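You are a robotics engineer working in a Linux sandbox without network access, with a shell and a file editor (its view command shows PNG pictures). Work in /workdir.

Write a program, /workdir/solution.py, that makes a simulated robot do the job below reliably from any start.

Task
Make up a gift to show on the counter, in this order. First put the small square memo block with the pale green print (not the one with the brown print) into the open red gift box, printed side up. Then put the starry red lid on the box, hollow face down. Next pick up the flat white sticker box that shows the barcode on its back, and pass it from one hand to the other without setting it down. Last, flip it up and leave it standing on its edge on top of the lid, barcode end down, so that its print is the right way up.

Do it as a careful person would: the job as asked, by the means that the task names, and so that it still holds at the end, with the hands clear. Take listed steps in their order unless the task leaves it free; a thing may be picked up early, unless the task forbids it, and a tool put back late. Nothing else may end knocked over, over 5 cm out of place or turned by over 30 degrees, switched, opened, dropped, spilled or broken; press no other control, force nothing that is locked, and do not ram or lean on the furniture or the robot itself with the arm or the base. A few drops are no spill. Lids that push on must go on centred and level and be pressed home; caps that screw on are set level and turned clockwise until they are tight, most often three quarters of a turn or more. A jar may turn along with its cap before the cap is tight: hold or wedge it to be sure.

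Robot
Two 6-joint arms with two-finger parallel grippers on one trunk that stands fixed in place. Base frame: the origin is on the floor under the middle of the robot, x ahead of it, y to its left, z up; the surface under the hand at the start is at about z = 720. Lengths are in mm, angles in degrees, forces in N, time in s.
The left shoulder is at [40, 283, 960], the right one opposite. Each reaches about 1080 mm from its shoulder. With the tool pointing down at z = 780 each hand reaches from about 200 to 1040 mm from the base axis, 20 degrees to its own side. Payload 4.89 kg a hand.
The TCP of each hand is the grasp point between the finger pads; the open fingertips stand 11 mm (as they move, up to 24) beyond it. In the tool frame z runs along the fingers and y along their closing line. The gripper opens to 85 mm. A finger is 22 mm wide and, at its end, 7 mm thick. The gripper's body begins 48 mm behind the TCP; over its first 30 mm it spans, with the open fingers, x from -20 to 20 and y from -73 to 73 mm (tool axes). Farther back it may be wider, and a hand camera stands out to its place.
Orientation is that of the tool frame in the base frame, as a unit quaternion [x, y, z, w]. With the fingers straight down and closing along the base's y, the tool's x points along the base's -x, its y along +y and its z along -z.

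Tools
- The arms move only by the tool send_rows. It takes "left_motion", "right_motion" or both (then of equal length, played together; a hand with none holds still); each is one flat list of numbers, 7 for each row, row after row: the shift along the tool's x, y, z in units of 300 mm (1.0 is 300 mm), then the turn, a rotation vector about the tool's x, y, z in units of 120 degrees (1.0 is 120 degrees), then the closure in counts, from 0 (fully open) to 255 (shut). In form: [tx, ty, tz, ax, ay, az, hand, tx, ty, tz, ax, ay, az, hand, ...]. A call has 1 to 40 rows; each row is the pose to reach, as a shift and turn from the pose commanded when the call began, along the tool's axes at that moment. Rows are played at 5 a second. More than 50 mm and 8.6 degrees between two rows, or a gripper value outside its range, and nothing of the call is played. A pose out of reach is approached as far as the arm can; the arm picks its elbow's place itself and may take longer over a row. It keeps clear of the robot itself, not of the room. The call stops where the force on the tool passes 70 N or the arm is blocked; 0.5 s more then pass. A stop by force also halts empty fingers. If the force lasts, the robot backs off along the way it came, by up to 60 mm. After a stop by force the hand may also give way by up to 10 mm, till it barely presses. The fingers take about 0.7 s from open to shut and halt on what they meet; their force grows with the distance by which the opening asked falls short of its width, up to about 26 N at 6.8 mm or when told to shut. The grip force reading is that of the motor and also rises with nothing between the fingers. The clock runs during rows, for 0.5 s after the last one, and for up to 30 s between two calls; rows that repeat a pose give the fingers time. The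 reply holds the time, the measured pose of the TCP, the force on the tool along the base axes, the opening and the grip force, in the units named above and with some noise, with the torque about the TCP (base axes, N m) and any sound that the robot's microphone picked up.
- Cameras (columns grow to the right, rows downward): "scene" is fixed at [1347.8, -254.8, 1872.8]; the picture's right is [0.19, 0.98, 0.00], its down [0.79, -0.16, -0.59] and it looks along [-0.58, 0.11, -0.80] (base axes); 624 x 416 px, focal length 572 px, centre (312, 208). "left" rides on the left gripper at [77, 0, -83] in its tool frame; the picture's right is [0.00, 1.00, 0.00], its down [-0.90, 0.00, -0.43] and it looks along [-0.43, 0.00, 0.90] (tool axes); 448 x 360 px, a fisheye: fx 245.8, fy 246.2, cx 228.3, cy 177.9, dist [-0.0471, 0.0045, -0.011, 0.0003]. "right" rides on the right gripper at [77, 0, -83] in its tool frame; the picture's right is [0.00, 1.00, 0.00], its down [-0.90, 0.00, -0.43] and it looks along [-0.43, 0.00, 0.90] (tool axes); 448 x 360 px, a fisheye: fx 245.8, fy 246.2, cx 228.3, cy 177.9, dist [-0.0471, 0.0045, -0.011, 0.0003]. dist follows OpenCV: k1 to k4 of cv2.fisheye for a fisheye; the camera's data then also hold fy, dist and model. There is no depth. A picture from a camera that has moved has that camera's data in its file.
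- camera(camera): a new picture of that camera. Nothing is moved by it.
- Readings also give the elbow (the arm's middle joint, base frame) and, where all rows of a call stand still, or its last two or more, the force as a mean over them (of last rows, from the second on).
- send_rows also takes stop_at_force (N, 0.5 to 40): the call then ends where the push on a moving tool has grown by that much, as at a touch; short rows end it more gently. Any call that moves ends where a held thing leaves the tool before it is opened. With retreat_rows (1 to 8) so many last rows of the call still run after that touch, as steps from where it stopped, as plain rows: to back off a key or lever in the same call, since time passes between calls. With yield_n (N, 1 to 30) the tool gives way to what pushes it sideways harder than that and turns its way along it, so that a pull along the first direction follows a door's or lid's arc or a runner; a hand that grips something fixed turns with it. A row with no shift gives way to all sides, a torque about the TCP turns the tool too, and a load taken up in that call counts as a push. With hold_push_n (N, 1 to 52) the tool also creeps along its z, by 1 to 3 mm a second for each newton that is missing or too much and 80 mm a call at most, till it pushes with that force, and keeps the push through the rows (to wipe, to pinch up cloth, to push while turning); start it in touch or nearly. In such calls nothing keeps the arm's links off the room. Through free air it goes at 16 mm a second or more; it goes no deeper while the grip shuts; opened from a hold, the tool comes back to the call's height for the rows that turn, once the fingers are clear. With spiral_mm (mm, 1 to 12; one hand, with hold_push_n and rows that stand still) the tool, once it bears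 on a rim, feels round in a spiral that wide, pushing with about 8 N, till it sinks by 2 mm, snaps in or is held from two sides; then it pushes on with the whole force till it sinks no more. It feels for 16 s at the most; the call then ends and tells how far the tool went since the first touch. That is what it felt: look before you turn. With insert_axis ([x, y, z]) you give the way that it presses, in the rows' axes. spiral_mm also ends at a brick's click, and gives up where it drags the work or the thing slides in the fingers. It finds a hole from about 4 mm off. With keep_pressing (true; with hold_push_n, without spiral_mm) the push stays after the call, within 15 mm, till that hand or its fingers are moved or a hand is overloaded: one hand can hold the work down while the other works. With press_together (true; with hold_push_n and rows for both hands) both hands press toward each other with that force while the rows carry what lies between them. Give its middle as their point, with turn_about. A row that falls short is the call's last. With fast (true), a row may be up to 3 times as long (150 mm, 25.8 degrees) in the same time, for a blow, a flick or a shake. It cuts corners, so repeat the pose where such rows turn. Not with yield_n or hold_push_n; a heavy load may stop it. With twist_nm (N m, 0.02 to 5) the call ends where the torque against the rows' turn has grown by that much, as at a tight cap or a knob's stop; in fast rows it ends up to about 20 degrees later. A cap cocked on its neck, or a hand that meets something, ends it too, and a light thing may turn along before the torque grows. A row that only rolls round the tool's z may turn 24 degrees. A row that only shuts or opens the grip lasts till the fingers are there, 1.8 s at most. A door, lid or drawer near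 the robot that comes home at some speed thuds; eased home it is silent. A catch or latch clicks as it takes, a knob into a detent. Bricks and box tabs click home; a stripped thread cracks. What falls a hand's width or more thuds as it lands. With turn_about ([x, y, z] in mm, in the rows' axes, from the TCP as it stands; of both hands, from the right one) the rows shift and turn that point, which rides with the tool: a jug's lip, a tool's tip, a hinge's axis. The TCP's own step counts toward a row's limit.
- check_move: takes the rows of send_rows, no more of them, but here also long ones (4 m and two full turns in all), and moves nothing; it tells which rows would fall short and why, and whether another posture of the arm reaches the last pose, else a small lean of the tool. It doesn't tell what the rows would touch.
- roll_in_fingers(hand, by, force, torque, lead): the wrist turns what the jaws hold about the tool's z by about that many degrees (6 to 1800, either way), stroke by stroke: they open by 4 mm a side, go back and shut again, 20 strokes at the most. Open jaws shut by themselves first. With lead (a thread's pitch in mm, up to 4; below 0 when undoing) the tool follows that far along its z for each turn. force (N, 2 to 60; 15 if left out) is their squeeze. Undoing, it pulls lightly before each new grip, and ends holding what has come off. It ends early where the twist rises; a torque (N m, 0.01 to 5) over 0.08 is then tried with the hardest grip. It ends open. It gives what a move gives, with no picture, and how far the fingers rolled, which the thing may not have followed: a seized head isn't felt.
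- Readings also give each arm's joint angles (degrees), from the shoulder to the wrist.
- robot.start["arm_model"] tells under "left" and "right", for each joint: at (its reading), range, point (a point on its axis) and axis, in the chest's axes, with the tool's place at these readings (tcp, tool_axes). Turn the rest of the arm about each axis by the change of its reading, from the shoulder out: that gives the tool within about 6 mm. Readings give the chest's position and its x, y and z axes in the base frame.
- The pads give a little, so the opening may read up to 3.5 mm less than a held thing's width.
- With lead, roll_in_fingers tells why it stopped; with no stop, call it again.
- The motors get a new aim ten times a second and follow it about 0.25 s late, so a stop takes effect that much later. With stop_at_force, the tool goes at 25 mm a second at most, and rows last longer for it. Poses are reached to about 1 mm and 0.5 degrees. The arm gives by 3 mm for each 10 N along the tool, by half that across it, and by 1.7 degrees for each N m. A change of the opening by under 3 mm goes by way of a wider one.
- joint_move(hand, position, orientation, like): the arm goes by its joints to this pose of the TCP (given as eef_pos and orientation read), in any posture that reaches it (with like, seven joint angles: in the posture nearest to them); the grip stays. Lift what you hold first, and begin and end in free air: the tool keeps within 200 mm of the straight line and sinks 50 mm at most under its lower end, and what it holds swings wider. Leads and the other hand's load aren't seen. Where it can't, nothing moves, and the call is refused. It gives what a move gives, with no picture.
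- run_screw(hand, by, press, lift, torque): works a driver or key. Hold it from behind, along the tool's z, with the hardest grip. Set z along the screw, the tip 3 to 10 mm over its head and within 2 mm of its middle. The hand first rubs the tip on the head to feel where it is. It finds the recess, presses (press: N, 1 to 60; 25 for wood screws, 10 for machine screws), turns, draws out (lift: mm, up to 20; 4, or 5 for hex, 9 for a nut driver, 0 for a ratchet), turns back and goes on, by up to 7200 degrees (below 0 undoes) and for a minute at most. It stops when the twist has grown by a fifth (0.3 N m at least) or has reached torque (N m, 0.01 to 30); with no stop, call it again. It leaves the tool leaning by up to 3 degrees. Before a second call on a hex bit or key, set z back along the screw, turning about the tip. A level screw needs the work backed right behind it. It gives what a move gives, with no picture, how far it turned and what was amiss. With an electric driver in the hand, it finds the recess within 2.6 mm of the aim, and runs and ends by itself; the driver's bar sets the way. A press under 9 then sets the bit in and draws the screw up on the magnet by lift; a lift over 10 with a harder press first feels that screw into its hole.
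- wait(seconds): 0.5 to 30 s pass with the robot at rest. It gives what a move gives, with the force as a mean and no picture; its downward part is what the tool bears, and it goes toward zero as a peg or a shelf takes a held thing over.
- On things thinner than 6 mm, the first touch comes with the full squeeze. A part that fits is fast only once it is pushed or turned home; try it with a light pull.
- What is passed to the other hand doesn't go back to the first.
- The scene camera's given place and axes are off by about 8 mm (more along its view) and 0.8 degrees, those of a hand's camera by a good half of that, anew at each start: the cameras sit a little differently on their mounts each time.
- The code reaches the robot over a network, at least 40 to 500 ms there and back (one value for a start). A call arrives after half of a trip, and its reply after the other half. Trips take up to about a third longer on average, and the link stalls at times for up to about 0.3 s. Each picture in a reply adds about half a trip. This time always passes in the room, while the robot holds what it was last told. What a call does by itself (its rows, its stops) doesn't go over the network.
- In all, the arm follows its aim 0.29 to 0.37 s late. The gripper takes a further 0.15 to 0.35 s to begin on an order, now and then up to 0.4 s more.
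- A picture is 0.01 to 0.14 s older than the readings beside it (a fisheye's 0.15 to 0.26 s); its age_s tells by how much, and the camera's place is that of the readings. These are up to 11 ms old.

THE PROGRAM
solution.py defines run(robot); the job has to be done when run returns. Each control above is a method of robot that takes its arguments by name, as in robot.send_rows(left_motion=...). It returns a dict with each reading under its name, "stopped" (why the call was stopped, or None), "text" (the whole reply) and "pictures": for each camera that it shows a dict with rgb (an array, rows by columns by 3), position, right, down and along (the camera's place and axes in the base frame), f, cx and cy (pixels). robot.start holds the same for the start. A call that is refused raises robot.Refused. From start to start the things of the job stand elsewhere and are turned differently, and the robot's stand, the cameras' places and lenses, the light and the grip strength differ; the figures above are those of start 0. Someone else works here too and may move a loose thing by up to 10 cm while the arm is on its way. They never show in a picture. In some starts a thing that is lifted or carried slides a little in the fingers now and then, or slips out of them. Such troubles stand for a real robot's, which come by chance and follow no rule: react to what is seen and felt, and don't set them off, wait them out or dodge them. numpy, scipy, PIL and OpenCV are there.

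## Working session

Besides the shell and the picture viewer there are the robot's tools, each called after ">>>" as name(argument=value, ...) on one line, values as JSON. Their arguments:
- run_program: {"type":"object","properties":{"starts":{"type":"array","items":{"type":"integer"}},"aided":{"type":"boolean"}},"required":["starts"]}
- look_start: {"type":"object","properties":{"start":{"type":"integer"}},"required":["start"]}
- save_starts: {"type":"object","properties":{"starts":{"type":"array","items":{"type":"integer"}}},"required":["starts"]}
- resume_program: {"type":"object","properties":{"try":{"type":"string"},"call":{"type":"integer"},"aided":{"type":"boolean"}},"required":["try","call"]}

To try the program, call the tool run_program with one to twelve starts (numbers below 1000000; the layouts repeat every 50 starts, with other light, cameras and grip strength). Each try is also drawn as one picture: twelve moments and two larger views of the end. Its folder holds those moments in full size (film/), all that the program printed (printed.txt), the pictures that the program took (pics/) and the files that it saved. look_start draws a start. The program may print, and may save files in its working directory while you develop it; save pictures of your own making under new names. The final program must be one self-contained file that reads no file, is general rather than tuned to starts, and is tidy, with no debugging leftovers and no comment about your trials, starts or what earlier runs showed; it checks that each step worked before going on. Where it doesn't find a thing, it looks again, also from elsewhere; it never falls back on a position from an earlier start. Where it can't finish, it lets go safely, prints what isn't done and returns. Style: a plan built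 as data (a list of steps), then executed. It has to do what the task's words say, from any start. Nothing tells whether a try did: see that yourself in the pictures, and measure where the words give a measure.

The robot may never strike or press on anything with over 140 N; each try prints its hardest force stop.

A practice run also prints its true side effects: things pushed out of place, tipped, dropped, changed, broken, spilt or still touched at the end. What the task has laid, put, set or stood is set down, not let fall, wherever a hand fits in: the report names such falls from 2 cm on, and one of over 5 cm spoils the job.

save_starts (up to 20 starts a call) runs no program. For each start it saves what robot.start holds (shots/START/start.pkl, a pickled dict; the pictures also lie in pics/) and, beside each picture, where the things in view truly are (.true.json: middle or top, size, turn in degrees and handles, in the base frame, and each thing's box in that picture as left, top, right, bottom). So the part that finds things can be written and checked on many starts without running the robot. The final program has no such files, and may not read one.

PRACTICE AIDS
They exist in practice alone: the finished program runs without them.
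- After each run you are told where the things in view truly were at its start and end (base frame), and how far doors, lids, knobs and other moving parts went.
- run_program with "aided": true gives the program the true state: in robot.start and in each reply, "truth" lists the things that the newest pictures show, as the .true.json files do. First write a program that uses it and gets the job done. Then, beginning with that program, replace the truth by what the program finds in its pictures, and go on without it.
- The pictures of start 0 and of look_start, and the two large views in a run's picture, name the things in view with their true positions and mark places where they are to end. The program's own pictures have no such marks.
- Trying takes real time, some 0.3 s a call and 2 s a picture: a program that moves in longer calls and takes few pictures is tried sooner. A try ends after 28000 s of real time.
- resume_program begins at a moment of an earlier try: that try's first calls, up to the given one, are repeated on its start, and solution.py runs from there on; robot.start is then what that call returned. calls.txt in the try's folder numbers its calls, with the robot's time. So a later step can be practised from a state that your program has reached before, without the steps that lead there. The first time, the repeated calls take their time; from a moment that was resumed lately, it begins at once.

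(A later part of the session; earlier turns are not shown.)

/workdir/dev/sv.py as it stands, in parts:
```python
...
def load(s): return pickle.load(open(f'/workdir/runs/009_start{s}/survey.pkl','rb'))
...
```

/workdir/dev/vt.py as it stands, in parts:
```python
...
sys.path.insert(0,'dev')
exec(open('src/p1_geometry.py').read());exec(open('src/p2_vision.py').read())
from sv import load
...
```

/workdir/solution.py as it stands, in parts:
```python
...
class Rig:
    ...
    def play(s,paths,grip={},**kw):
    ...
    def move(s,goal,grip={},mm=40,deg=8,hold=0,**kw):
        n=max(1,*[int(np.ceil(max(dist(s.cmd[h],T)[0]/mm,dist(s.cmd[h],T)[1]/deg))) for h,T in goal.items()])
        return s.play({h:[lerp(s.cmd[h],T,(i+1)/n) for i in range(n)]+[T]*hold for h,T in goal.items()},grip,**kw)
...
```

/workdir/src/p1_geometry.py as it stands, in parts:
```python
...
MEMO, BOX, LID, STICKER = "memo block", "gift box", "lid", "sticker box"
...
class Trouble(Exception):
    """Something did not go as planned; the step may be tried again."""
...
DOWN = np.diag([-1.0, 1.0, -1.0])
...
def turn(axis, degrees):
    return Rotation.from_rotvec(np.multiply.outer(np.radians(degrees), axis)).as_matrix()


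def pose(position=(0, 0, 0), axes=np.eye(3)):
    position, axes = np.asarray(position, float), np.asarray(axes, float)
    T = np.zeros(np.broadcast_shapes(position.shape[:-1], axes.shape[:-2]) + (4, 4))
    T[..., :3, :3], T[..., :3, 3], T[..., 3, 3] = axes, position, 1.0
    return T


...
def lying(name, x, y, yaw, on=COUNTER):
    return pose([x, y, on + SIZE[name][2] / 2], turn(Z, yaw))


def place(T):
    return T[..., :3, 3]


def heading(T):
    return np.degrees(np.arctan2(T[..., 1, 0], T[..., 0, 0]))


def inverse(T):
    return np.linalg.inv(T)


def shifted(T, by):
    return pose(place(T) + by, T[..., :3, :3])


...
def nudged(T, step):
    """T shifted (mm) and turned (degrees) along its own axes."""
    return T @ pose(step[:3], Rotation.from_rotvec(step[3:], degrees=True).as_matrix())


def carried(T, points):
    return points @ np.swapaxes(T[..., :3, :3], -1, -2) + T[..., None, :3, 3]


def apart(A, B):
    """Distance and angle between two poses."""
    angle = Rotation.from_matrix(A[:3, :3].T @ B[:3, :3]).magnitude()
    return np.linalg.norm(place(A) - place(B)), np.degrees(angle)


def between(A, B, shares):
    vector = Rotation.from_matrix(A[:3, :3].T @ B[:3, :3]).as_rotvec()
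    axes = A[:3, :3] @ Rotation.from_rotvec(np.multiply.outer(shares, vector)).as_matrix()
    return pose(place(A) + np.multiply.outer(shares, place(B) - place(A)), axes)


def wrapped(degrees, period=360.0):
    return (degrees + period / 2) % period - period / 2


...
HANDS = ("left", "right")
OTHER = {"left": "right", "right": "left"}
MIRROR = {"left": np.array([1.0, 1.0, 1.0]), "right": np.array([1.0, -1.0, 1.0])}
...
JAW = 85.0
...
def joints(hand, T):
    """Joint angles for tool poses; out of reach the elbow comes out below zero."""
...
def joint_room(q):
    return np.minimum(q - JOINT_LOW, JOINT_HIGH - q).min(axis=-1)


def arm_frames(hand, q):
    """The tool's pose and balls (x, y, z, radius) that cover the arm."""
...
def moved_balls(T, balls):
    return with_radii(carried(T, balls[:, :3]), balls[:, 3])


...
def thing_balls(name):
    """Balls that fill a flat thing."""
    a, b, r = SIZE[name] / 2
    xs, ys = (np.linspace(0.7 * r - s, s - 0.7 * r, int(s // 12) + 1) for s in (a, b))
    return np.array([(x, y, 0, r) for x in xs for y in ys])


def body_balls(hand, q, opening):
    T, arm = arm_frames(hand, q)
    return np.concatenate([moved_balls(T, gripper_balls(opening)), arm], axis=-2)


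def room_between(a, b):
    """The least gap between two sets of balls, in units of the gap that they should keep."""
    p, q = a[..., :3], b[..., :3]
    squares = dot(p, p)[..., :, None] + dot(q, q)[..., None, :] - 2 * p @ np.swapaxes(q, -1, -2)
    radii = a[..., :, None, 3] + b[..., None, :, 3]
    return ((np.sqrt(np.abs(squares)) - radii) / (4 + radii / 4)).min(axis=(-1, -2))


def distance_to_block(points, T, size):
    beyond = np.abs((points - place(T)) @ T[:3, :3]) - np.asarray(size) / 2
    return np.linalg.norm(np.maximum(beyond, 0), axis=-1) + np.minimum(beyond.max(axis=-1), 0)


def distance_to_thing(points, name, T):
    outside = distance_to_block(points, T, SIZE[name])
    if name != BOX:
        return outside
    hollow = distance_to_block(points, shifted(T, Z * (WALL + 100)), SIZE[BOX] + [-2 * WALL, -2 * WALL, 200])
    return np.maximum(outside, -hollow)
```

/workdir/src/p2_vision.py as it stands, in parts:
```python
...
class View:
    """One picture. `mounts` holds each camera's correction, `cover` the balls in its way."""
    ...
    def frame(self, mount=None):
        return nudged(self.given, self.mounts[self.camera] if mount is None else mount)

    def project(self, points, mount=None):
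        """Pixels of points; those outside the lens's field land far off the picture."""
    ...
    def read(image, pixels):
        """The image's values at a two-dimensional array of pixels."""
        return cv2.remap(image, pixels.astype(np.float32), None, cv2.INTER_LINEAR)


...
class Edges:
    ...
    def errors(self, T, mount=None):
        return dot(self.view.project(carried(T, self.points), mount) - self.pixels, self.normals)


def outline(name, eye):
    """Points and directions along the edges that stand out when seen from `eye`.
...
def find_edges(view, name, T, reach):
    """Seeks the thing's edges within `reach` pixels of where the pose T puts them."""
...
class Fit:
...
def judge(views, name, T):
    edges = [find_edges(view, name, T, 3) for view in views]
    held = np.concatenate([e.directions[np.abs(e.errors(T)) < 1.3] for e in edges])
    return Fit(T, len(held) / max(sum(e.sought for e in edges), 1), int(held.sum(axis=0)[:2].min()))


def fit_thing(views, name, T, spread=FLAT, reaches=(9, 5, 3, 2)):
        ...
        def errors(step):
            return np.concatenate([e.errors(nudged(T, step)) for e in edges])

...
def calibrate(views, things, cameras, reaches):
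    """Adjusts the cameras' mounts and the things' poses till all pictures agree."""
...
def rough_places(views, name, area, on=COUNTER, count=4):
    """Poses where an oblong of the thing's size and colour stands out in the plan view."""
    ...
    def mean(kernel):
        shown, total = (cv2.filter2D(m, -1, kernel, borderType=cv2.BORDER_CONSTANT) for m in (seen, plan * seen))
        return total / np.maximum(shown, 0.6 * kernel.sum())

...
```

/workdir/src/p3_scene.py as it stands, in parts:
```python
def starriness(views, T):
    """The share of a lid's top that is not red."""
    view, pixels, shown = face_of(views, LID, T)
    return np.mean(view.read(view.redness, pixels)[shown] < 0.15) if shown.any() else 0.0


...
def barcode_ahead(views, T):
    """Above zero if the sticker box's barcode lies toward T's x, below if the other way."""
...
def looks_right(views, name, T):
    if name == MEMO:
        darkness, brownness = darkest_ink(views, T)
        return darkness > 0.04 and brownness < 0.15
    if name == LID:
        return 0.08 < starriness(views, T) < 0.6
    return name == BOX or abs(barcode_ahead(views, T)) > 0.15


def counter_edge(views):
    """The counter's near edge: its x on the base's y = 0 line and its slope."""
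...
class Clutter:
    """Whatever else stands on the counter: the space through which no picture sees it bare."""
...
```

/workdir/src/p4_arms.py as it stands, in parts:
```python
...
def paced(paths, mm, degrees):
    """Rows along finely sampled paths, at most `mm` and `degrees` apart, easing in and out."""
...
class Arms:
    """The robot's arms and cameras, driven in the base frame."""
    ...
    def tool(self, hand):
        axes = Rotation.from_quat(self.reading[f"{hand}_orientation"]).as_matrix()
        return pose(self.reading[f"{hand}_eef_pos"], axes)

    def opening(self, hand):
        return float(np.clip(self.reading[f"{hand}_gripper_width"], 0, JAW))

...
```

```bash
cd /workdir; sed -i 's/brownness < 0.15/brownness < 0.07/' src/p3_scene.py
cat > src/p5_work.py <<'EOF'


# ---------------------------------------------------------------------------- planning

NEVER = 100.0
TRUNK = (pose([45, 0, 770]), [250, 1080, 70]), (pose([0, 0, 700]), [160, 160, 1400])
PARKED = {hand: pose(MIRROR[hand] * [430, 400, 1080], DOWN) for hand in HANDS}
# Where the left hand looks from (x, y, z, turn, lean); the right hand mirrors it.
SURVEY = [
    (560, 230, 1130, 0, 15), (780, 480, 1140, 0, 10), (800, 160, 1100, 0, 10),
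    (740, 170, 1100, 80, 0), (720, 330, 1120, -70, 10), (790, 200, 1070, -150, 0),
]


def strain_of(room):
    """Zero where there is room enough (one or more), NEVER where there is none."""
    return np.clip(1 - room, 0, 2) ** 2 + NEVER * (room < 0)


class Scene:
    """Where everything is, and how tight a place or a posture would be."""

    def __init__(self, things, edge, clutter):
        self.things, self.edge, self.clutter = things, edge, clutter

    def crowding(self, balls, without=()):
        centres, radii = balls[..., :3], balls[..., 3]
        blocks = (nudged(self.edge, [500, 0, -500, 0, 0, 0]), [1000, 3000, 1000]), *TRUNK
        distances = [distance_to_block(centres, *block) for block in blocks]
        distances += [distance_to_thing(centres, name, T) for name, T in self.things.items() if name not in without]
        room = ((np.min(distances, axis=0) - radii) / (1 + radii / 2)).min(axis=-1)
        gap = (self.clutter.distance(centres) - radii).min(axis=-1)
        return strain_of(room) + 2 * np.maximum(1 - gap / 20, 0) ** 2

    def strain(self, hand, T, opening, without=(), beside=None):
        """How near tool poses bring the arm to its limits, the room and the balls `beside` it."""
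        q = joints(hand, T)
        strain = strain_of(joint_room(q) / 12)
        able = strain < NEVER
        balls = body_balls(hand, q[able], opening)
        extra = self.crowding(balls, without) + strain_of(room_between(balls[:, GRIPPER], balls[:, LONG_LINKS]))
        if beside is not None:
            extra += strain_of(room_between(balls, beside))
        strain[able] += extra
        return strain

    def snugness(self, name, T):
        """The crowding of a thing itself, a little above these poses."""
        return self.crowding(moved_balls(shifted(T, 8 * Z), thing_balls(name)), [name])


def path_by_joints(hand, A, B, shares):
    start, end = joints(hand, A), joints(hand, B)
    return arm_frames(hand, start + np.multiply.outer(shares, end - start))[0]


def route_through(hand, ways, by_joints, shares):
    legs = [between(A, B, shares) for A, B in zip(ways, ways[1:])]
    if by_joints:
        legs[1:-1] = [path_by_joints(hand, A, B, shares) for A, B in zip(ways[1:-2], ways[2:-1])]
    return np.concatenate(legs)


class Worker:
    """Finds the things and brings the hands to them."""

    def __init__(self, robot):
        self.arms = Arms(robot)
        self.scene = None
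        self.loads = {}
        self.surveys = 0

    def load_balls(self, hand, tools):
        name, seat = self.loads[hand]
        return moved_balls(tools @ seat, thing_balls(name))

    def obstacle(self, hand):
        """The balls of an arm and of what it holds."""
        loads = [self.load_balls(hand, self.arms.tool(hand))] if hand in self.loads else []
        return np.concatenate([self.arms.balls(hand), *loads])

    def travel(self, hand, goal, opening=None):
        """Takes the hand to the goal by the freest of several routes."""
        start, beside = self.arms.tool(hand), self.obstacle(OTHER[hand])
        self.arms.asked[hand] = self.arms.asked[hand] if opening is None else opening
        width = self.arms.opening(hand) if opening is None else opening
        held = [name for name, _ in self.loads.values()]
        options = []
        for first, last, by_joints, via in product((0, 80, 180, 300), (0, 80, 180, 300), (0, 1), (0, 1)):
            ways = [start, shifted(start, first * Z), *[PARKED[hand]] * via, shifted(goal, last * Z), goal]
            route = route_through(hand, ways, by_joints, np.linspace(0, 1, 16))
            strain = self.scene.strain(hand, route, width, held, beside)
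            if hand in self.loads:
                balls = self.load_balls(hand, route)
                strain += self.scene.crowding(balls, held) + strain_of(room_between(balls, beside))
                strain += by_joints
            swings = np.abs(np.diff(joints(hand, route), axis=0))
            worst = max(strain.max() - max(strain[0], strain[-1]), 0) + NEVER * (swings.max() > 60)
            options.append((worst + strain.mean() + swings.max(axis=1).sum() / 400, worst, ways, by_joints))
        _, worst, ways, by_joints = min(options, key=lambda option: option[0])
        if worst > NEVER / 2:
            raise Trouble(f"no free way for the {hand} hand")
        speeds = (25, 5) if hand in self.loads else (42, 7.5)
        self.arms.play(paced({hand: route_through(hand, ways, by_joints, FINE)}, *speeds))
        distance, angle = apart(self.arms.tool(hand), goal)
        if distance > 8 or angle > 4:
            raise Trouble(f"the {hand} hand fell short")

    def park(self, *hands):
        for hand in hands:
            if apart(self.arms.tool(hand), PARKED[hand])[0] > 10:
                self.travel(hand, PARKED[hand], JAW)

    def look(self, cameras=CAMERAS):
        return self.arms.look(cameras, [self.load_balls(hand, self.arms.tool(hand)) for hand in self.loads])

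    def survey_views(self):
        """Pictures from high over the counter, from other places at each call."""
        arms, views = self.arms, []
        offset = [0, 0, 0] if not self.surveys else turn(Z, 130 * self.surveys) @ [35, 0, 20]
        self.surveys += 1
        arms.move({hand: pose([*place(arms.tool(hand))[:2], 1100], arms.tool(hand)[:3, :3]) for hand in HANDS})
        for *position, yaw, lean in SURVEY:
            goals = {hand: pose(m * np.add(position, offset), turn(Z, m[1] * yaw) @ turn(Y, -lean) @ DOWN)
                     for hand, m in MIRROR.items()}
            arms.play(paced({hand: path_by_joints(hand, arms.tool(hand), goals[hand], FINE) for hand in HANDS}, 42, 7.5))
            views += self.look(HANDS)
        arms.play(paced({hand: path_by_joints(hand, arms.tool(hand), PARKED[hand], FINE) for hand in HANDS}, 42, 7.5))
        return views, self.look(["scene"])


def overlapping(name, T, things):
    return any(np.linalg.norm(place(T)[:2] - place(other)[:2]) < 50
               for other_name, other in things.items() if other_name != name)


def search(views, name, area, others, strict=True):
    """The thing's pose on the counter within the area, or None."""
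    for T in rough_places(views, name, area):
        fit = fit_thing(views, name, T)
        if not overlapping(name, fit.pose, others) and (fit.sure or not strict) and looks_right(views, name, fit.pose):
            return fit.pose
    return None


def barcode_forward(views, T):
    return T if barcode_ahead(views, T) > 0 else nudged(T, [0, 0, 0, 0, 0, 180])


def make_out(views, overview):
    """Calibrates the cameras on the things and returns the scene."""
    for strict, names in ((False, (LID, BOX, STICKER)), (True, (LID, BOX, STICKER, MEMO))):
        things = {}
        for name in names:
            T = search(views, name, AREA, things, strict)
            if T is not None:
                things[name] = T
            elif strict:
                raise Trouble(f"the {name} is not found")
        if things:
            calibrate(views, things, HANDS, (3, 2) if strict else (9, 5, 3, 2))
    calibrate(views + overview, things, ["scene"], (16, 9, 5, 3, 2))
    things[STICKER] = barcode_forward(views, things[STICKER])
    edge = counter_edge(views)
    return Scene(things, edge, Clutter(views + overview, things, edge))
EOF
python - <<'EOF'
s=open('src/p1_geometry.py').read()
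s=s.replace('''def body_balls(hand, q, opening):
''','''GRIPPER, LONG_LINKS = slice(0, 37), slice(37, 54)


def body_balls(hand, q, opening):
''')
open('src/p1_geometry.py','w').write(s)
EOF
cat > dev/build.sh <<'EOF'
#!/bin/bash
# usage: build.sh [extra files]
cd /workdir; cat src/p*.py "$@" > solution.py; python -c "import ast;ast.parse(open('solution.py').read())"; wc -l solution.py
EOF
chmod +x dev/build.sh
cat > dev/e6.py <<'EOF'


def run(robot):
    import pickle,time
    w=Worker(robot);t=time.time()
    views,overview=w.survey_views()
    raw=[(v.camera,v.lens,np.uint8(v.clear)) for v in views+overview]
    pickle.dump(dict(raw=raw,truth=robot.start.get('truth')),open('survey.pkl','wb'))
    print(w.arms.reading['time'],round(time.time()-t))
EOF
dev/build.sh dev/e6.py
python - <<'EOF'
exec(open('/workdir/solution.py').read())
# dry check of survey paths
for h in ['left']:
    P=[pose([630,200,1100],DOWN)]+[pose(p,turn(Z,y)@turn(Y,-l)@DOWN) for *p,y,l in SURVEY]+[PARKED[h]]
    for A,B in zip(P,P[1:]):
        r=path_by_joints(h,A,B,FINE);b=body_balls(h,joints(h,r),85)
        print(len(paced({h:r},42,7.5)[h]),joint_room(joints(h,r)).min().round(),(b[...,2]-b[...,3])[b[...,0]>400].min().round(),room_between(b,b*[1,-1,1,1]).min().round(1), room_between(b[:,GRIPPER],b[:,LONG_LINKS]).min().round(1),b.shape)
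EOF
```

```text
890 solution.py
5 53.0 1089.0 10.3 4.1 (200, 65, 4)
11 45.0 1117.0 11.0 4.1 (200, 65, 4)
10 35.0 1088.0 8.4 4.1 (200, 65, 4)
13 35.0 1085.0 8.4 4.1 (200, 65, 4)
23 38.0 1089.0 9.2 4.2 (200, 65, 4)
13 23.0 1059.0 9.5 4.2 (200, 65, 4)
23 23.0 1059.0 9.0 4.2 (200, 65, 4)
```

>>> run_program(starts=[0,1,2,3,4,5,6,7,8,9,10,11], aided=true)

```text
start 0: the program ran to its end; ended at 41 s after 28 calls; force stops 0; side effects: none; picture: runs/010_start0/film.png
truly, at the start (base frame, mm): memo block middle [860.0, 27.0, 731.0], turned 90.0 degrees; red gift box top [753.0, 30.0, 721.0], turned 93.0 degrees; gift box lid middle [637.0, -379.0, 730.0], turned -119.0 degrees; red gift box middle [753.0, 30.0, 750.0], turned 93.0 degrees; winter sticker box middle [641.0, 230.0, 729.0], turned -90.0 degrees; shopping basket right handle middle [731.0, 503.0, 954.0], turned to 90.0 degrees (shut 90.0, open -12.0); spray bottle trigger middle [928.0, 375.0, 945.0], turned to -0.0 degrees (shut 0.0, open 20.0); sponge middle [855.0, 370.0, 736.0]; parcel middle [910.0, -370.0, 755.0], turned -93.0 degrees; spray bottle middle [965.0, 375.0, 855.0], turned 0.0 degrees
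truly, at the end (base frame, mm): memo block middle [860.0, 27.0, 731.0], turned 90.0 degrees; red gift box top [753.0, 30.0, 721.0], turned 93.0 degrees; gift box lid middle [637.0, -379.0, 730.0], turned -119.0 degrees; red gift box middle [753.0, 30.0, 750.0], turned 93.0 degrees; winter sticker box middle [641.0, 230.0, 729.0], turned -90.0 degrees; shopping basket right handle middle [731.0, 503.0, 954.0], turned to 90.0 degrees (shut 90.0, open -12.0)
truly, parts that move: shopping basket right handle turns from 90 (shut) to -12 (open) degrees: 90 at the start, 90 to 90 on the way, 90 at the end; spray bottle trigger turns from 0 (shut) to 20 (open) degrees: -0 at the start, -0 to -0 on the way, -0 at the end; shopping basket left handle turns from 90 (shut) to -12 (open) degrees: 90 at the start, 90 to 90 on the way, 90 at the end
40.9 115

start 1: the program ran to its end; ended at 48 s after 28 calls; force stops 0; side effects: none; picture: runs/010_start1/film.png
truly, at the start (base frame, mm): memo block middle [826.0, -62.0, 731.0], turned -81.0 degrees; red gift box top [878.0, 56.0, 721.0], turned 173.0 degrees; gift box lid middle [682.0, -393.0, 730.0], turned -170.0 degrees; red gift box middle [878.0, 56.0, 750.0], turned 173.0 degrees; winter sticker box middle [641.0, 230.0, 729.0], turned -90.0 degrees; parcel middle [910.0, -370.0, 755.0], turned -93.0 degrees; shopping basket right handle middle [731.0, 503.0, 954.0], turned to 90.0 degrees (shut 90.0, open -12.0); marker pen middle [882.0, -525.0, 729.0], turned -15.0 degrees
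truly, at the end (base frame, mm): memo block middle [826.0, -62.0, 731.0], turned -81.0 degrees; red gift box top [878.0, 56.0, 721.0], turned 173.0 degrees; gift box lid middle [682.0, -393.0, 730.0], turned -170.0 degrees; red gift box middle [878.0, 56.0, 750.0], turned 173.0 degrees; winter sticker box middle [641.0, 230.0, 729.0], turned -90.0 degrees; shopping basket right handle middle [731.0, 503.0, 954.0], turned to 90.0 degrees (shut 90.0, open -12.0)
truly, parts that move: shopping basket right handle turns from 90 (shut) to -12 (open) degrees: 90 at the start, 90 to 90 on the way, 90 at the end; spray bottle trigger turns from 0 (shut) to 20 (open) degrees: -0 at the start, -0 to -0 on the way, -0 at the end; shopping basket left handle turns from 90 (shut) to -12 (open) degrees: 90 at the start, 90 to 90 on the way, 90 at the end
47.0 128

start 2: the program ran to its end; ended at 45 s after 28 calls; force stops 0; side effects: none; picture: runs/010_start2/film.png
truly, at the start (base frame, mm): memo block middle [735.0, 53.0, 731.0], turned 124.0 degrees; red gift box top [887.0, 171.0, 721.0], turned -121.0 degrees; gift box lid middle [749.0, -109.0, 730.0], turned -105.0 degrees; red gift box middle [887.0, 171.0, 750.0], turned -121.0 degrees; winter sticker box middle [691.0, 280.0, 729.0], turned -90.0 degrees; shopping basket right handle middle [781.0, 553.0, 954.0], turned to 90.0 degrees (shut 90.0, open -12.0); parcel middle [960.0, -320.0, 755.0], turned -93.0 degrees; shopping basket middle [780.0, 715.0, 835.0], turned -90.0 degrees; spray bottle trigger middle [978.0, 425.0, 945.0], turned to -0.0 degrees (shut 0.0, open 20.0); sponge middle [905.0, 420.0, 736.0]; marker pen middle [932.0, -475.0, 729.0], turned -15.0 degrees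; spray bottle middle [1015.0, 425.0, 855.0], turned 0.0 degrees; shopping basket left handle middle [781.0, 877.0, 954.0], turned to 90.0 degrees (shut 90.0, open -12.0); pen pot middle [1050.0, -478.0, 769.0], turned -90.0 degrees
truly, at the end (base frame, mm): memo block middle [735.0, 53.0, 731.0], turned 124.0 degrees; red gift box top [887.0, 171.0, 721.0], turned -121.0 degrees; gift box lid middle [749.0, -109.0, 730.0], turned -105.0 degrees; red gift box middle [887.0, 171.0, 750.0], turned -121.0 degrees; winter sticker box middle [691.0, 280.0, 729.0], turned -90.0 degrees; shopping basket right handle middle [781.0, 553.0, 954.0], turned to 90.0 degrees (shut 90.0, open -12.0)
truly, parts that move: shopping basket right handle turns from 90 (shut) to -12 (open) degrees: 90 at the start, 90 to 90 on the way, 90 at the end; spray bottle trigger turns from 0 (shut) to 20 (open) degrees: -0 at the start, -0 to -0 on the way, -0 at the end; shopping basket left handle turns from 90 (shut) to -12 (open) degrees: 90 at the start, 90 to 90 on the way, 90 at the end
44.4 141

start 3: the program ran to its end; ended at 41 s after 28 calls; force stops 0; side effects: none; picture: runs/010_start3/film.png
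truly, at the start (base frame, mm): memo block middle [1000.0, 190.0, 731.0], turned 40.0 degrees; red gift box top [769.0, 86.0, 721.0], turned 160.0 degrees; gift box lid middle [908.0, -92.0, 730.0], turned 21.0 degrees; red gift box middle [769.0, 86.0, 750.0], turned 160.0 degrees; winter sticker box middle [691.0, 280.0, 729.0], turned -90.0 degrees; shopping basket right handle middle [781.0, 553.0, 954.0], turned to 90.0 degrees (shut 90.0, open -12.0); parcel middle [960.0, -320.0, 755.0], turned -93.0 degrees; marker pen middle [932.0, -475.0, 729.0], turned -15.0 degrees; shopping basket middle [780.0, 715.0, 835.0], turned -90.0 degrees
truly, at the end (base frame, mm): memo block middle [1000.0, 190.0, 731.0], turned 40.0 degrees; red gift box top [769.0, 86.0, 721.0], turned 160.0 degrees; gift box lid middle [908.0, -92.0, 730.0], turned 21.0 degrees; red gift box middle [769.0, 86.0, 750.0], turned 160.0 degrees; winter sticker box middle [691.0, 280.0, 729.0], turned -90.0 degrees; shopping basket right handle middle [781.0, 553.0, 954.0], turned to 90.0 degrees (shut 90.0, open -12.0)
truly, parts that move: shopping basket right handle turns from 90 (shut) to -12 (open) degrees: 90 at the start, 90 to 90 on the way, 90 at the end; spray bottle trigger turns from 0 (shut) to 20 (open) degrees: -0 at the start, -0 to -0 on the way, -0 at the end; shopping basket left handle turns from 90 (shut) to -12 (open) degrees: 90 at the start, 90 to 90 on the way, 90 at the end
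40.5 86

start 4: the program ran to its end; ended at 47 s after 28 calls; force stops 0; side effects: none; picture: runs/010_start4/film.png
truly, at the start (base frame, mm): memo block middle [768.0, 105.0, 731.0], turned -70.0 degrees; red gift box top [709.0, -132.0, 721.0], turned -65.0 degrees; gift box lid middle [700.0, -442.0, 730.0], turned 74.0 degrees; red gift box middle [709.0, -132.0, 750.0], turned -65.0 degrees; winter sticker box middle [641.0, 230.0, 729.0], turned -90.0 degrees; spray bottle trigger middle [928.0, 375.0, 945.0], turned to -0.0 degrees (shut 0.0, open 20.0); shopping basket right handle middle [731.0, 503.0, 954.0], turned to 90.0 degrees (shut 90.0, open -12.0); sponge middle [855.0, 370.0, 736.0]; spray bottle middle [965.0, 375.0, 855.0], turned 0.0 degrees; parcel middle [910.0, -370.0, 755.0], turned -93.0 degrees
truly, at the end (base frame, mm): memo block middle [768.0, 105.0, 731.0], turned -70.0 degrees; red gift box top [709.0, -132.0, 721.0], turned -65.0 degrees; gift box lid middle [700.0, -442.0, 730.0], turned 74.0 degrees; red gift box middle [709.0, -132.0, 750.0], turned -65.0 degrees; winter sticker box middle [641.0, 230.0, 729.0], turned -90.0 degrees; shopping basket right handle middle [731.0, 503.0, 954.0], turned to 90.0 degrees (shut 90.0, open -12.0)
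truly, parts that move: spray bottle trigger turns from 0 (shut) to 20 (open) degrees: -0 at the start, -0 to -0 on the way, -0 at the end; shopping basket right handle turns from 90 (shut) to -12 (open) degrees: 90 at the start, 90 to 90 on the way, 90 at the end; shopping basket left handle turns from 90 (shut) to -12 (open) degrees: 90 at the start, 90 to 90 on the way, 90 at the end
46.3 123

start 5: the program ran to its end; ended at 39 s after 28 calls; force stops 0; side effects: none; picture: runs/010_start5/film.png
truly, at the start (base frame, mm): memo block middle [920.0, -58.0, 731.0], turned -110.0 degrees; red gift box top [702.0, -63.0, 721.0], turned -87.0 degrees; gift box lid middle [718.0, -303.0, 730.0], turned -30.0 degrees; red gift box middle [702.0, -63.0, 750.0], turned -87.0 degrees; winter sticker box middle [691.0, 230.0, 729.0], turned -90.0 degrees; shopping basket right handle middle [781.0, 503.0, 954.0], turned to 90.0 degrees (shut 90.0, open -12.0); parcel middle [960.0, -370.0, 755.0], turned -93.0 degrees; spray bottle trigger middle [978.0, 375.0, 945.0], turned to -0.0 degrees (shut 0.0, open 20.0)
truly, at the end (base frame, mm): memo block middle [920.0, -58.0, 731.0], turned -110.0 degrees; red gift box top [702.0, -63.0, 721.0], turned -87.0 degrees; gift box lid middle [718.0, -303.0, 730.0], turned -30.0 degrees; red gift box middle [702.0, -63.0, 750.0], turned -87.0 degrees; winter sticker box middle [691.0, 230.0, 729.0], turned -90.0 degrees; shopping basket right handle middle [781.0, 503.0, 954.0], turned to 90.0 degrees (shut 90.0, open -12.0)
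truly, parts that move: shopping basket right handle turns from 90 (shut) to -12 (open) degrees: 90 at the start, 90 to 90 on the way, 90 at the end; spray bottle trigger turns from 0 (shut) to 20 (open) degrees: -0 at the start, -0 to -0 on the way, -0 at the end; shopping basket left handle turns from 90 (shut) to -12 (open) degrees: 90 at the start, 90 to 90 on the way, 90 at the end
38.6 129

start 6: the program ran to its end; ended at 36 s after 28 calls; force stops 0; side effects: none; picture: runs/010_start6/film.png
truly, at the start (base frame, mm): memo block middle [789.0, 192.0, 731.0], turned -28.0 degrees; red gift box top [637.0, 111.0, 721.0], turned 94.0 degrees; gift box lid middle [651.0, -222.0, 730.0], turned -105.0 degrees; red gift box middle [637.0, 111.0, 750.0], turned 94.0 degrees; winter sticker box middle [591.0, 280.0, 729.0], turned -90.0 degrees; shopping basket right handle middle [681.0, 553.0, 954.0], turned to 90.0 degrees (shut 90.0, open -12.0); spray bottle trigger middle [878.0, 425.0, 945.0], turned to -0.0 degrees (shut 0.0, open 20.0); parcel middle [860.0, -320.0, 755.0], turned -93.0 degrees; sponge middle [805.0, 420.0, 736.0]; shopping basket middle [680.0, 715.0, 835.0], turned -90.0 degrees
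truly, at the end (base frame, mm): memo block middle [789.0, 192.0, 731.0], turned -28.0 degrees; red gift box top [637.0, 111.0, 721.0], turned 94.0 degrees; gift box lid middle [651.0, -222.0, 730.0], turned -105.0 degrees; red gift box middle [637.0, 111.0, 750.0], turned 94.0 degrees; winter sticker box middle [591.0, 280.0, 729.0], turned -90.0 degrees; shopping basket right handle middle [681.0, 553.0, 954.0], turned to 90.0 degrees (shut 90.0, open -12.0)
truly, parts that move: shopping basket right handle turns from 90 (shut) to -12 (open) degrees: 90 at the start, 90 to 90 on the way, 90 at the end; spray bottle trigger turns from 0 (shut) to 20 (open) degrees: -0 at the start, -0 to -0 on the way, -0 at the end; shopping basket left handle turns from 90 (shut) to -12 (open) degrees: 90 at the start, 90 to 90 on the way, 90 at the end
36.0 84

start 7: the program ran to its end; ended at 47 s after 28 calls; force stops 0; side effects: none; picture: runs/010_start7/film.png
truly, at the start (base frame, mm): memo block middle [753.0, -131.0, 731.0], turned -134.0 degrees; red gift box top [610.0, -47.0, 721.0], turned 92.0 degrees; gift box lid middle [722.0, -342.0, 730.0], turned -168.0 degrees; red gift box middle [610.0, -47.0, 750.0], turned 92.0 degrees; winter sticker box middle [641.0, 230.0, 729.0], turned -90.0 degrees; shopping basket right handle middle [731.0, 503.0, 954.0], turned to 90.0 degrees (shut 90.0, open -12.0)
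truly, at the end (base frame, mm): memo block middle [753.0, -131.0, 731.0], turned -134.0 degrees; red gift box top [610.0, -47.0, 721.0], turned 92.0 degrees; gift box lid middle [722.0, -342.0, 730.0], turned -168.0 degrees; red gift box middle [610.0, -47.0, 750.0], turned 92.0 degrees; winter sticker box middle [641.0, 230.0, 729.0], turned -90.0 degrees; shopping basket right handle middle [731.0, 503.0, 954.0], turned to 90.0 degrees (shut 90.0, open -12.0)
truly, parts that move: shopping basket right handle turns from 90 (shut) to -12 (open) degrees: 90 at the start, 90 to 90 on the way, 90 at the end; spray bottle trigger turns from 0 (shut) to 20 (open) degrees: -0 at the start, -0 to -0 on the way, -0 at the end; shopping basket left handle turns from 90 (shut) to -12 (open) degrees: 90 at the start, 90 to 90 on the way, 90 at the end
45.9 142

start 8: the program ran to its end; ended at 41 s after 28 calls; force stops 0; side effects: none; picture: runs/010_start8/film.png
truly, at the start (base frame, mm): memo block middle [946.0, -33.0, 731.0], turned 100.0 degrees; red gift box top [734.0, -105.0, 721.0], turned -86.0 degrees; gift box lid middle [658.0, -421.0, 730.0], turned -61.0 degrees; red gift box middle [734.0, -105.0, 750.0], turned -86.0 degrees; winter sticker box middle [641.0, 280.0, 729.0], turned -90.0 degrees; parcel middle [910.0, -320.0, 755.0], turned -93.0 degrees; marker pen middle [882.0, -475.0, 729.0], turned -15.0 degrees; shopping basket right handle middle [731.0, 553.0, 954.0], turned to 90.0 degrees (shut 90.0, open -12.0)
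truly, at the end (base frame, mm): memo block middle [946.0, -33.0, 731.0], turned 100.0 degrees; red gift box top [734.0, -105.0, 721.0], turned -86.0 degrees; gift box lid middle [658.0, -421.0, 730.0], turned -61.0 degrees; red gift box middle [734.0, -105.0, 750.0], turned -86.0 degrees; winter sticker box middle [641.0, 280.0, 729.0], turned -90.0 degrees; shopping basket right handle middle [731.0, 553.0, 954.0], turned to 90.0 degrees (shut 90.0, open -12.0)
truly, parts that move: shopping basket right handle turns from 90 (shut) to -12 (open) degrees: 90 at the start, 90 to 90 on the way, 90 at the end; spray bottle trigger turns from 0 (shut) to 20 (open) degrees: -0 at the start, -0 to -0 on the way, -0 at the end; shopping basket left handle turns from 90 (shut) to -12 (open) degrees: 90 at the start, 90 to 90 on the way, 90 at the end
40.6 121

start 9: the program ran to its end; ended at 37 s after 28 calls; force stops 0; side effects: none; picture: runs/010_start9/film.png
truly, at the start (base frame, mm): memo block middle [808.0, -151.0, 731.0], turned 40.0 degrees; red gift box top [631.0, 47.0, 721.0], turned -168.0 degrees; gift box lid middle [662.0, -450.0, 730.0], turned 172.0 degrees; red gift box middle [631.0, 47.0, 750.0], turned -168.0 degrees; winter sticker box middle [641.0, 230.0, 729.0], turned -90.0 degrees; shopping basket right handle middle [731.0, 503.0, 954.0], turned to 90.0 degrees (shut 90.0, open -12.0)
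truly, at the end (base frame, mm): memo block middle [808.0, -151.0, 731.0], turned 40.0 degrees; red gift box top [631.0, 47.0, 721.0], turned -168.0 degrees; gift box lid middle [662.0, -450.0, 730.0], turned 172.0 degrees; red gift box middle [631.0, 47.0, 750.0], turned -168.0 degrees; winter sticker box middle [641.0, 230.0, 729.0], turned -90.0 degrees; shopping basket right handle middle [731.0, 503.0, 954.0], turned to 90.0 degrees (shut 90.0, open -12.0)
truly, parts that move: shopping basket right handle turns from 90 (shut) to -12 (open) degrees: 90 at the start, 90 to 90 on the way, 90 at the end; spray bottle trigger turns from 0 (shut) to 20 (open) degrees: -0 at the start, -0 to -0 on the way, -0 at the end; shopping basket left handle turns from 90 (shut) to -12 (open) degrees: 90 at the start, 90 to 90 on the way, 90 at the end
36.6 122

start 10: the program ran to its end; ended at 51 s after 28 calls; force stops 0; side effects: none; picture: runs/010_start10/film.png
truly, at the start (base frame, mm): memo block middle [808.0, -116.0, 731.0], turned 117.0 degrees; red gift box top [912.0, 80.0, 721.0], turned 48.0 degrees; gift box lid middle [754.0, -421.0, 730.0], turned 126.0 degrees; red gift box middle [912.0, 80.0, 750.0], turned 48.0 degrees; winter sticker box middle [691.0, 180.0, 729.0], turned -90.0 degrees; shopping basket right handle middle [781.0, 453.0, 954.0], turned to 90.0 degrees (shut 90.0, open -12.0); spray bottle trigger middle [978.0, 325.0, 945.0], turned to -0.0 degrees (shut 0.0, open 20.0); sponge middle [905.0, 320.0, 736.0]
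truly, at the end (base frame, mm): memo block middle [808.0, -116.0, 731.0], turned 117.0 degrees; red gift box top [912.0, 80.0, 721.0], turned 48.0 degrees; gift box lid middle [754.0, -421.0, 730.0], turned 126.0 degrees; red gift box middle [912.0, 80.0, 750.0], turned 48.0 degrees; winter sticker box middle [691.0, 180.0, 729.0], turned -90.0 degrees; shopping basket right handle middle [781.0, 453.0, 954.0], turned to 90.0 degrees (shut 90.0, open -12.0)
truly, parts that move: shopping basket right handle turns from 90 (shut) to -12 (open) degrees: 90 at the start, 90 to 90 on the way, 90 at the end; spray bottle trigger turns from 0 (shut) to 20 (open) degrees: -0 at the start, -0 to -0 on the way, -0 at the end; shopping basket left handle turns from 90 (shut) to -12 (open) degrees: 90 at the start, 90 to 90 on the way, 90 at the end
50.0 92

start 11: the program ran to its end; ended at 38 s after 28 calls; force stops 0; side effects: none; picture: runs/010_start11/film.png
truly, at the start (base frame, mm): memo block middle [814.0, -154.0, 731.0], turned -38.0 degrees; red gift box top [669.0, -97.0, 721.0], turned -64.0 degrees; gift box lid middle [650.0, -420.0, 730.0], turned -90.0 degrees; red gift box middle [669.0, -97.0, 750.0], turned -64.0 degrees; winter sticker box middle [591.0, 180.0, 729.0], turned -90.0 degrees; parcel middle [860.0, -420.0, 755.0], turned -93.0 degrees; shopping basket right handle middle [681.0, 453.0, 954.0], turned to 90.0 degrees (shut 90.0, open -12.0); marker pen middle [832.0, -575.0, 729.0], turned -15.0 degrees; sponge middle [805.0, 320.0, 736.0]; pen pot middle [950.0, -578.0, 769.0], turned -90.0 degrees; spray bottle middle [915.0, 325.0, 855.0], turned 0.0 degrees; empty tape core middle [1020.0, -450.0,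 730.0], turned -90.0 degrees; memo block middle [1028.0, -280.0, 731.0], turned -86.0 degrees
truly, at the end (base frame, mm): memo block middle [814.0, -154.0, 731.0], turned -38.0 degrees; red gift box top [669.0, -97.0, 721.0], turned -64.0 degrees; gift box lid middle [650.0, -420.0, 730.0], turned -90.0 degrees; red gift box middle [669.0, -97.0, 750.0], turned -64.0 degrees; winter sticker box middle [591.0, 180.0, 729.0], turned -90.0 degrees; shopping basket right handle middle [681.0, 453.0, 954.0], turned to 90.0 degrees (shut 90.0, open -12.0); shopping basket middle [680.0, 615.0, 835.0], turned -90.0 degrees
truly, parts that move: shopping basket right handle turns from 90 (shut) to -12 (open) degrees: 90 at the start, 90 to 90 on the way, 90 at the end; spray bottle trigger turns from 0 (shut) to 20 (open) degrees: -0 at the start, -0 to -0 on the way, -0 at the end; shopping basket left handle turns from 90 (shut) to -12 (open) degrees: 90 at the start, 90 to 90 on the way, 90 at the end
37.4 84
```

```bash
cd /workdir; cat > dev/off.py <<'EOF'
import sys,time,pickle,glob,json,re
exec(''.join(open(f).read() for f in sorted(glob.glob('/workdir/src/p*.py'))))
TN={MEMO:'memo block',BOX:'red gift box',LID:'gift box lid',STICKER:'winter sticker box'}
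def truth_of(s):
    txt=open('/workdir/dev/tab.txt').read();blk=re.split(r'\n(?=\d+ cam)',txt)[s%50];out={}
    for n,t in TN.items():
        m=re.search(r'  '+t+r' \[(.*?)\] \[.*?\] (\S+)',blk);c=eval('['+m[1]+']');out[n]=lying(n,c[0],c[1],float(m[2])+(90 if n==STICKER else 0))
    return out
def views_of(path):
    D=pickle.load(open(path,'rb'));mounts={c:np.zeros(6) for c in CAMERAS};V=[]
    for cam,lens,clear in D['raw']:
        v=View(cam,lens,mounts,np.zeros((0,4)));v.clear=np.float32(clear);V.append(v)
    return V
def err(n,T,t): return np.round([*(place(T)-place(t))[:2],wrapped(heading(T)-heading(t),{MEMO:90,STICKER:360}.get(n,180))],1).tolist()
def draw(S,extra=()):
    C=S.clutter;h=((C.field<0)*(np.arange(C.field.shape[2])+1)).max(-1)
    im=cv2.applyColorMap((np.sqrt(h/43)*255).astype(np.uint8),cv2.COLORMAP_JET);im[h==0]=255;im=cv2.resize(im,None,fx=2.5,fy=2.5,interpolation=0)
    def rect(T,size,col):
        p=carried(T,np.array([[1,1,0],[1,-1,0],[-1,-1,0],[-1,1,0]])*np.array(size)/2);cv2.polylines(im,[np.int32(((p[:,:2]-C.origin[:2])/7+.5)*2.5)[:,::-1].copy()],True,col,1)
    for n,T in S.things.items(): rect(T,SIZE[n],(0,0,0))
    o=np.round((place(S.things[STICKER])[:2]-[641,230])/50)*50
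    for c,sz,y in (((910,-370),(200,140,0),-93),((965,375),(111,58,0),0),((730,665),(430,300,0),90),((855,370),(60,90,0),0)): rect(pose([*(o+c),0],turn(Z,y)),sz,(255,0,255))
    for T,sz,col in extra: rect(T,sz,col)
    return im
def sheet(tiles,cols=4):
    tiles=list(tiles)
    while len(tiles)%cols: tiles.append(tiles[0]*0)
    cv2.imwrite('/workdir/dev/v.png',np.vstack([np.hstack(tiles[i:i+cols]) for i in range(0,len(tiles),cols)]))
def scene_of(s):
    things,edge,origin,field=pickle.load(open(f'/workdir/dev/scenes/{s}.pkl','rb'));C=Clutter.__new__(Clutter);C.origin,C.field=origin,np.float32(field)
    return Scene(things,edge,C)
EOF
mkdir -p dev/scenes; cat > dev/o1.py <<'EOF'
exec(open('/workdir/dev/off.py').read());tiles=[]
for p in sys.argv[1:]:
    s=int(p.split('start')[1].split('/')[0]);V=views_of(p+'/survey.pkl');t=time.time()
    try: S=make_out(V[:-1],V[-1:])
    except Trouble as e: print(s,e);continue
    tr=truth_of(s);print(s,round(time.time()-t,1),[err(n,T,tr[n]) for n,T in S.things.items()],[round(judge(V[:-1],n,T).support,2) for n,T in S.things.items()],'scene',[round(judge(V[-1:],n,T).support,2) for n,T in S.things.items()])
    pickle.dump((S.things,S.edge,S.clutter.origin,np.float16(S.clutter.field)),open(f'dev/scenes/{s%50}.pkl','wb'));tiles.append(draw(S))
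sheet(tiles)
EOF
python dev/o1.py runs/010_start{0,1,2,3,4,5,6,7,8,9,10,11}
```

```text
0 17.7 [[-0.4, -0.6, -0.0], [-0.6, -0.1, 0.3], [-1.2, -0.0, -0.0], [-0.7, -0.3, 0.3]] [0.7, 0.98, 1.0, 0.95] scene [0.99, 1.0, 1.0, 1.0]
1 16.9 [[0.3, -0.6, 0.1], [-0.0, -0.5, -0.1], [-0.4, -0.5, 0.0], [-0.2, -0.7, 0.3]] [0.85, 0.97, 1.0, 0.98] scene [0.93, 1.0, 1.0, 0.93]
2 16.8 [[0.1, -0.0, 0.3], [0.0, -0.0, 0.1], [-0.4, -0.2, -0.0], [0.0, -0.3, 0.3]] [0.92, 0.98, 1.0, 1.0] scene [0.96, 0.8, 1.0, 1.0]
3 18.7 [[1.0, -0.7, 0.2], [0.7, 0.0, -0.1], [0.2, -0.6, -0.0], [0.2, -0.8, -0.0]] [0.85, 0.98, 1.0, 1.0] scene [0.99, 1.0, 1.0, 1.0]
4 17.4 [[1.0, 0.1, 0.4], [0.2, 0.9, 0.2], [-0.2, 0.2, 0.0], [0.1, 0.1, 0.0]] [0.87, 0.96, 1.0, 1.0] scene [0.99, 1.0, 1.0, 1.0]
5 17.3 [[-0.3, -0.6, -0.3], [-0.6, -0.0, -0.3], [-0.6, -0.4, 0.0], [-0.8, -0.5, 0.1]] [0.84, 0.96, 1.0, 0.97] scene [0.99, 0.94, 1.0, 1.0]
6 18.3 [[0.5, -0.6, -0.4], [0.3, 0.5, 0.5], [-0.4, 0.4, -0.0], [0.3, -0.1, -0.3]] [0.77, 0.96, 0.98, 1.0] scene [0.99, 0.92, 1.0, 1.0]
7 21.1 [[-0.3, -0.3, 0.3], [-0.9, -0.1, -0.1], [-0.8, -0.4, 0.0], [-0.3, -0.2, 0.6]] [0.67, 0.99, 1.0, 1.0] scene [0.96, 1.0, 1.0, 1.0]
8 17.6 [[1.2, -0.7, 0.5], [0.4, -0.2, 0.4], [-0.2, -0.7, 0.1], [-0.1, -0.3, 0.4]] [0.86, 0.99, 1.0, 0.97] scene [0.95, 1.0, 1.0, 1.0]
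9 16.5 [[0.4, -1.2, 0.7], [-0.8, 0.2, 0.5], [-0.6, -0.1, -0.0], [-0.2, -0.5, -0.2]] [0.84, 0.98, 1.0, 1.0] scene [0.99, 1.0, 1.0, 1.0]
10 the lid is not found
11 16.6 [[0.9, -0.1, -0.3], [-0.1, 0.4, -0.2], [-0.5, 0.2, 0.0], [-214.2, 126.0, -41.9]] [0.85, 0.91, 1.0, 1.0] scene [0.99, 0.93, 1.0, 1.0]
```

View /workdir/dev/v.png

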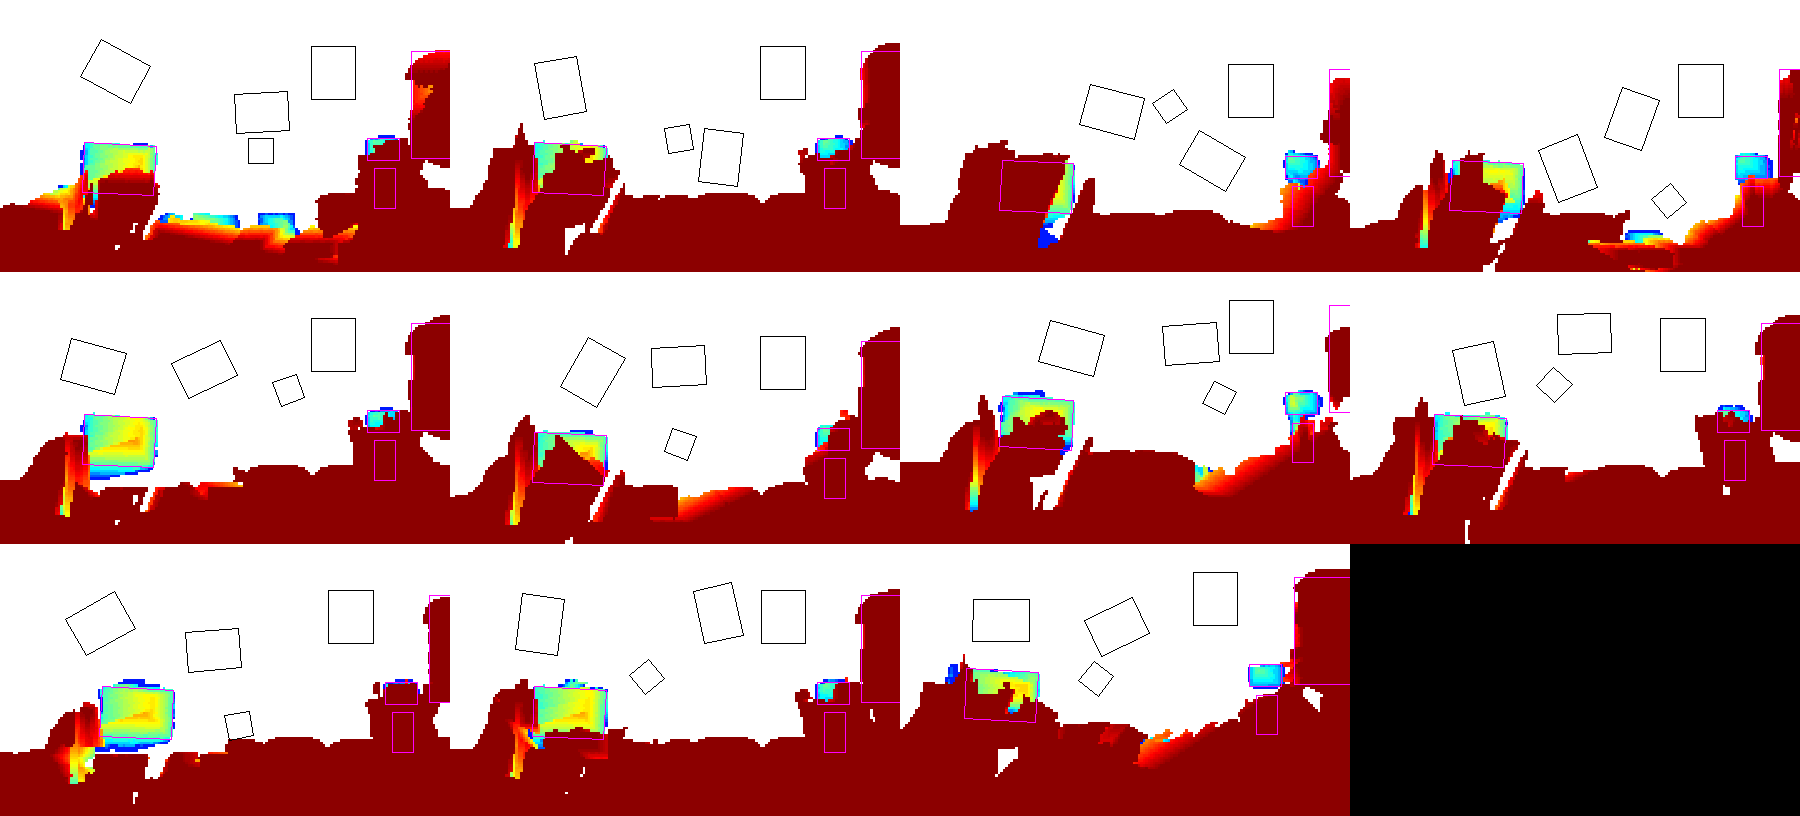

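```bash
cd /workdir; cat > dev/o2.py <<'EOF'
exec(open('/workdir/dev/off.py').read());tiles=[]
for s in (10,7):
    V=views_of(f'runs/010_start{s}/survey.pkl');tr=truth_of(s);H=V[:-1]
    for T in rough_places(H,LID,AREA):
        f=fit_thing(H,LID,T);print(s,err(LID,f.pose,tr[LID]),round(f.support,2),f.firmness,round(starriness(H,f.pose),2))
    things=dict(tr);things.pop(MEMO);calibrate(H,things,HANDS,(9,5,3,2));T=things[LID];print(err(LID,T,tr[LID]),judge(H,LID,T).support)
    for v in H[1::2]:
        e=find_edges(v,LID,T,3);c=v.project(place(T)[None])[0];k=3
        M=np.float32([[k,0,150-k*c[0]],[0,k,150-k*c[1]]])
        im=cv2.warpAffine(np.uint8(v.rgb[...,::-1]),M,(300,300),flags=cv2.INTER_CUBIC)
        P,_=outline(LID,carried(inverse(T),place(v.frame())[None])[0])
        for p in v.project(carried(T,P)): cv2.circle(im,tuple(np.int32(p*k+M[:,2]+.5)),0,(0,0,0),1)
        for p,er in zip(e.pixels,e.errors(T)): cv2.circle(im,tuple(np.int32(p*k+M[:,2]+.5)),1,(0,200,0) if abs(er)<1.3 else (255,0,0),-1)
        tiles.append(im)
sheet(tiles,6)
EOF
python dev/o2.py
```

```text
10 [166.8, 500.1, -77.0] 0.22 74 0.03
10 [420.1, 443.2, 54.1] 0.23 34 0.64
10 [171.8, 507.4, -77.8] 0.19 90 0.09
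10 [3.6, 1.9, 0.9] 0.31 111 0.5
[0.9, 0.1, 0.3] 0.639135959339263
7 [-123.4, 298.4, 80.8] 0.29 45 0.0
7 [-1.9, -1.4, 1.5] 0.35 119 0.21
7 [-124.2, 316.5, 80.9] 0.26 32 0.07
7 [-121.8, 261.1, 80.0] 0.21 17 0.2
[-0.2, 0.0, 0.3] 0.6595477386934674
```

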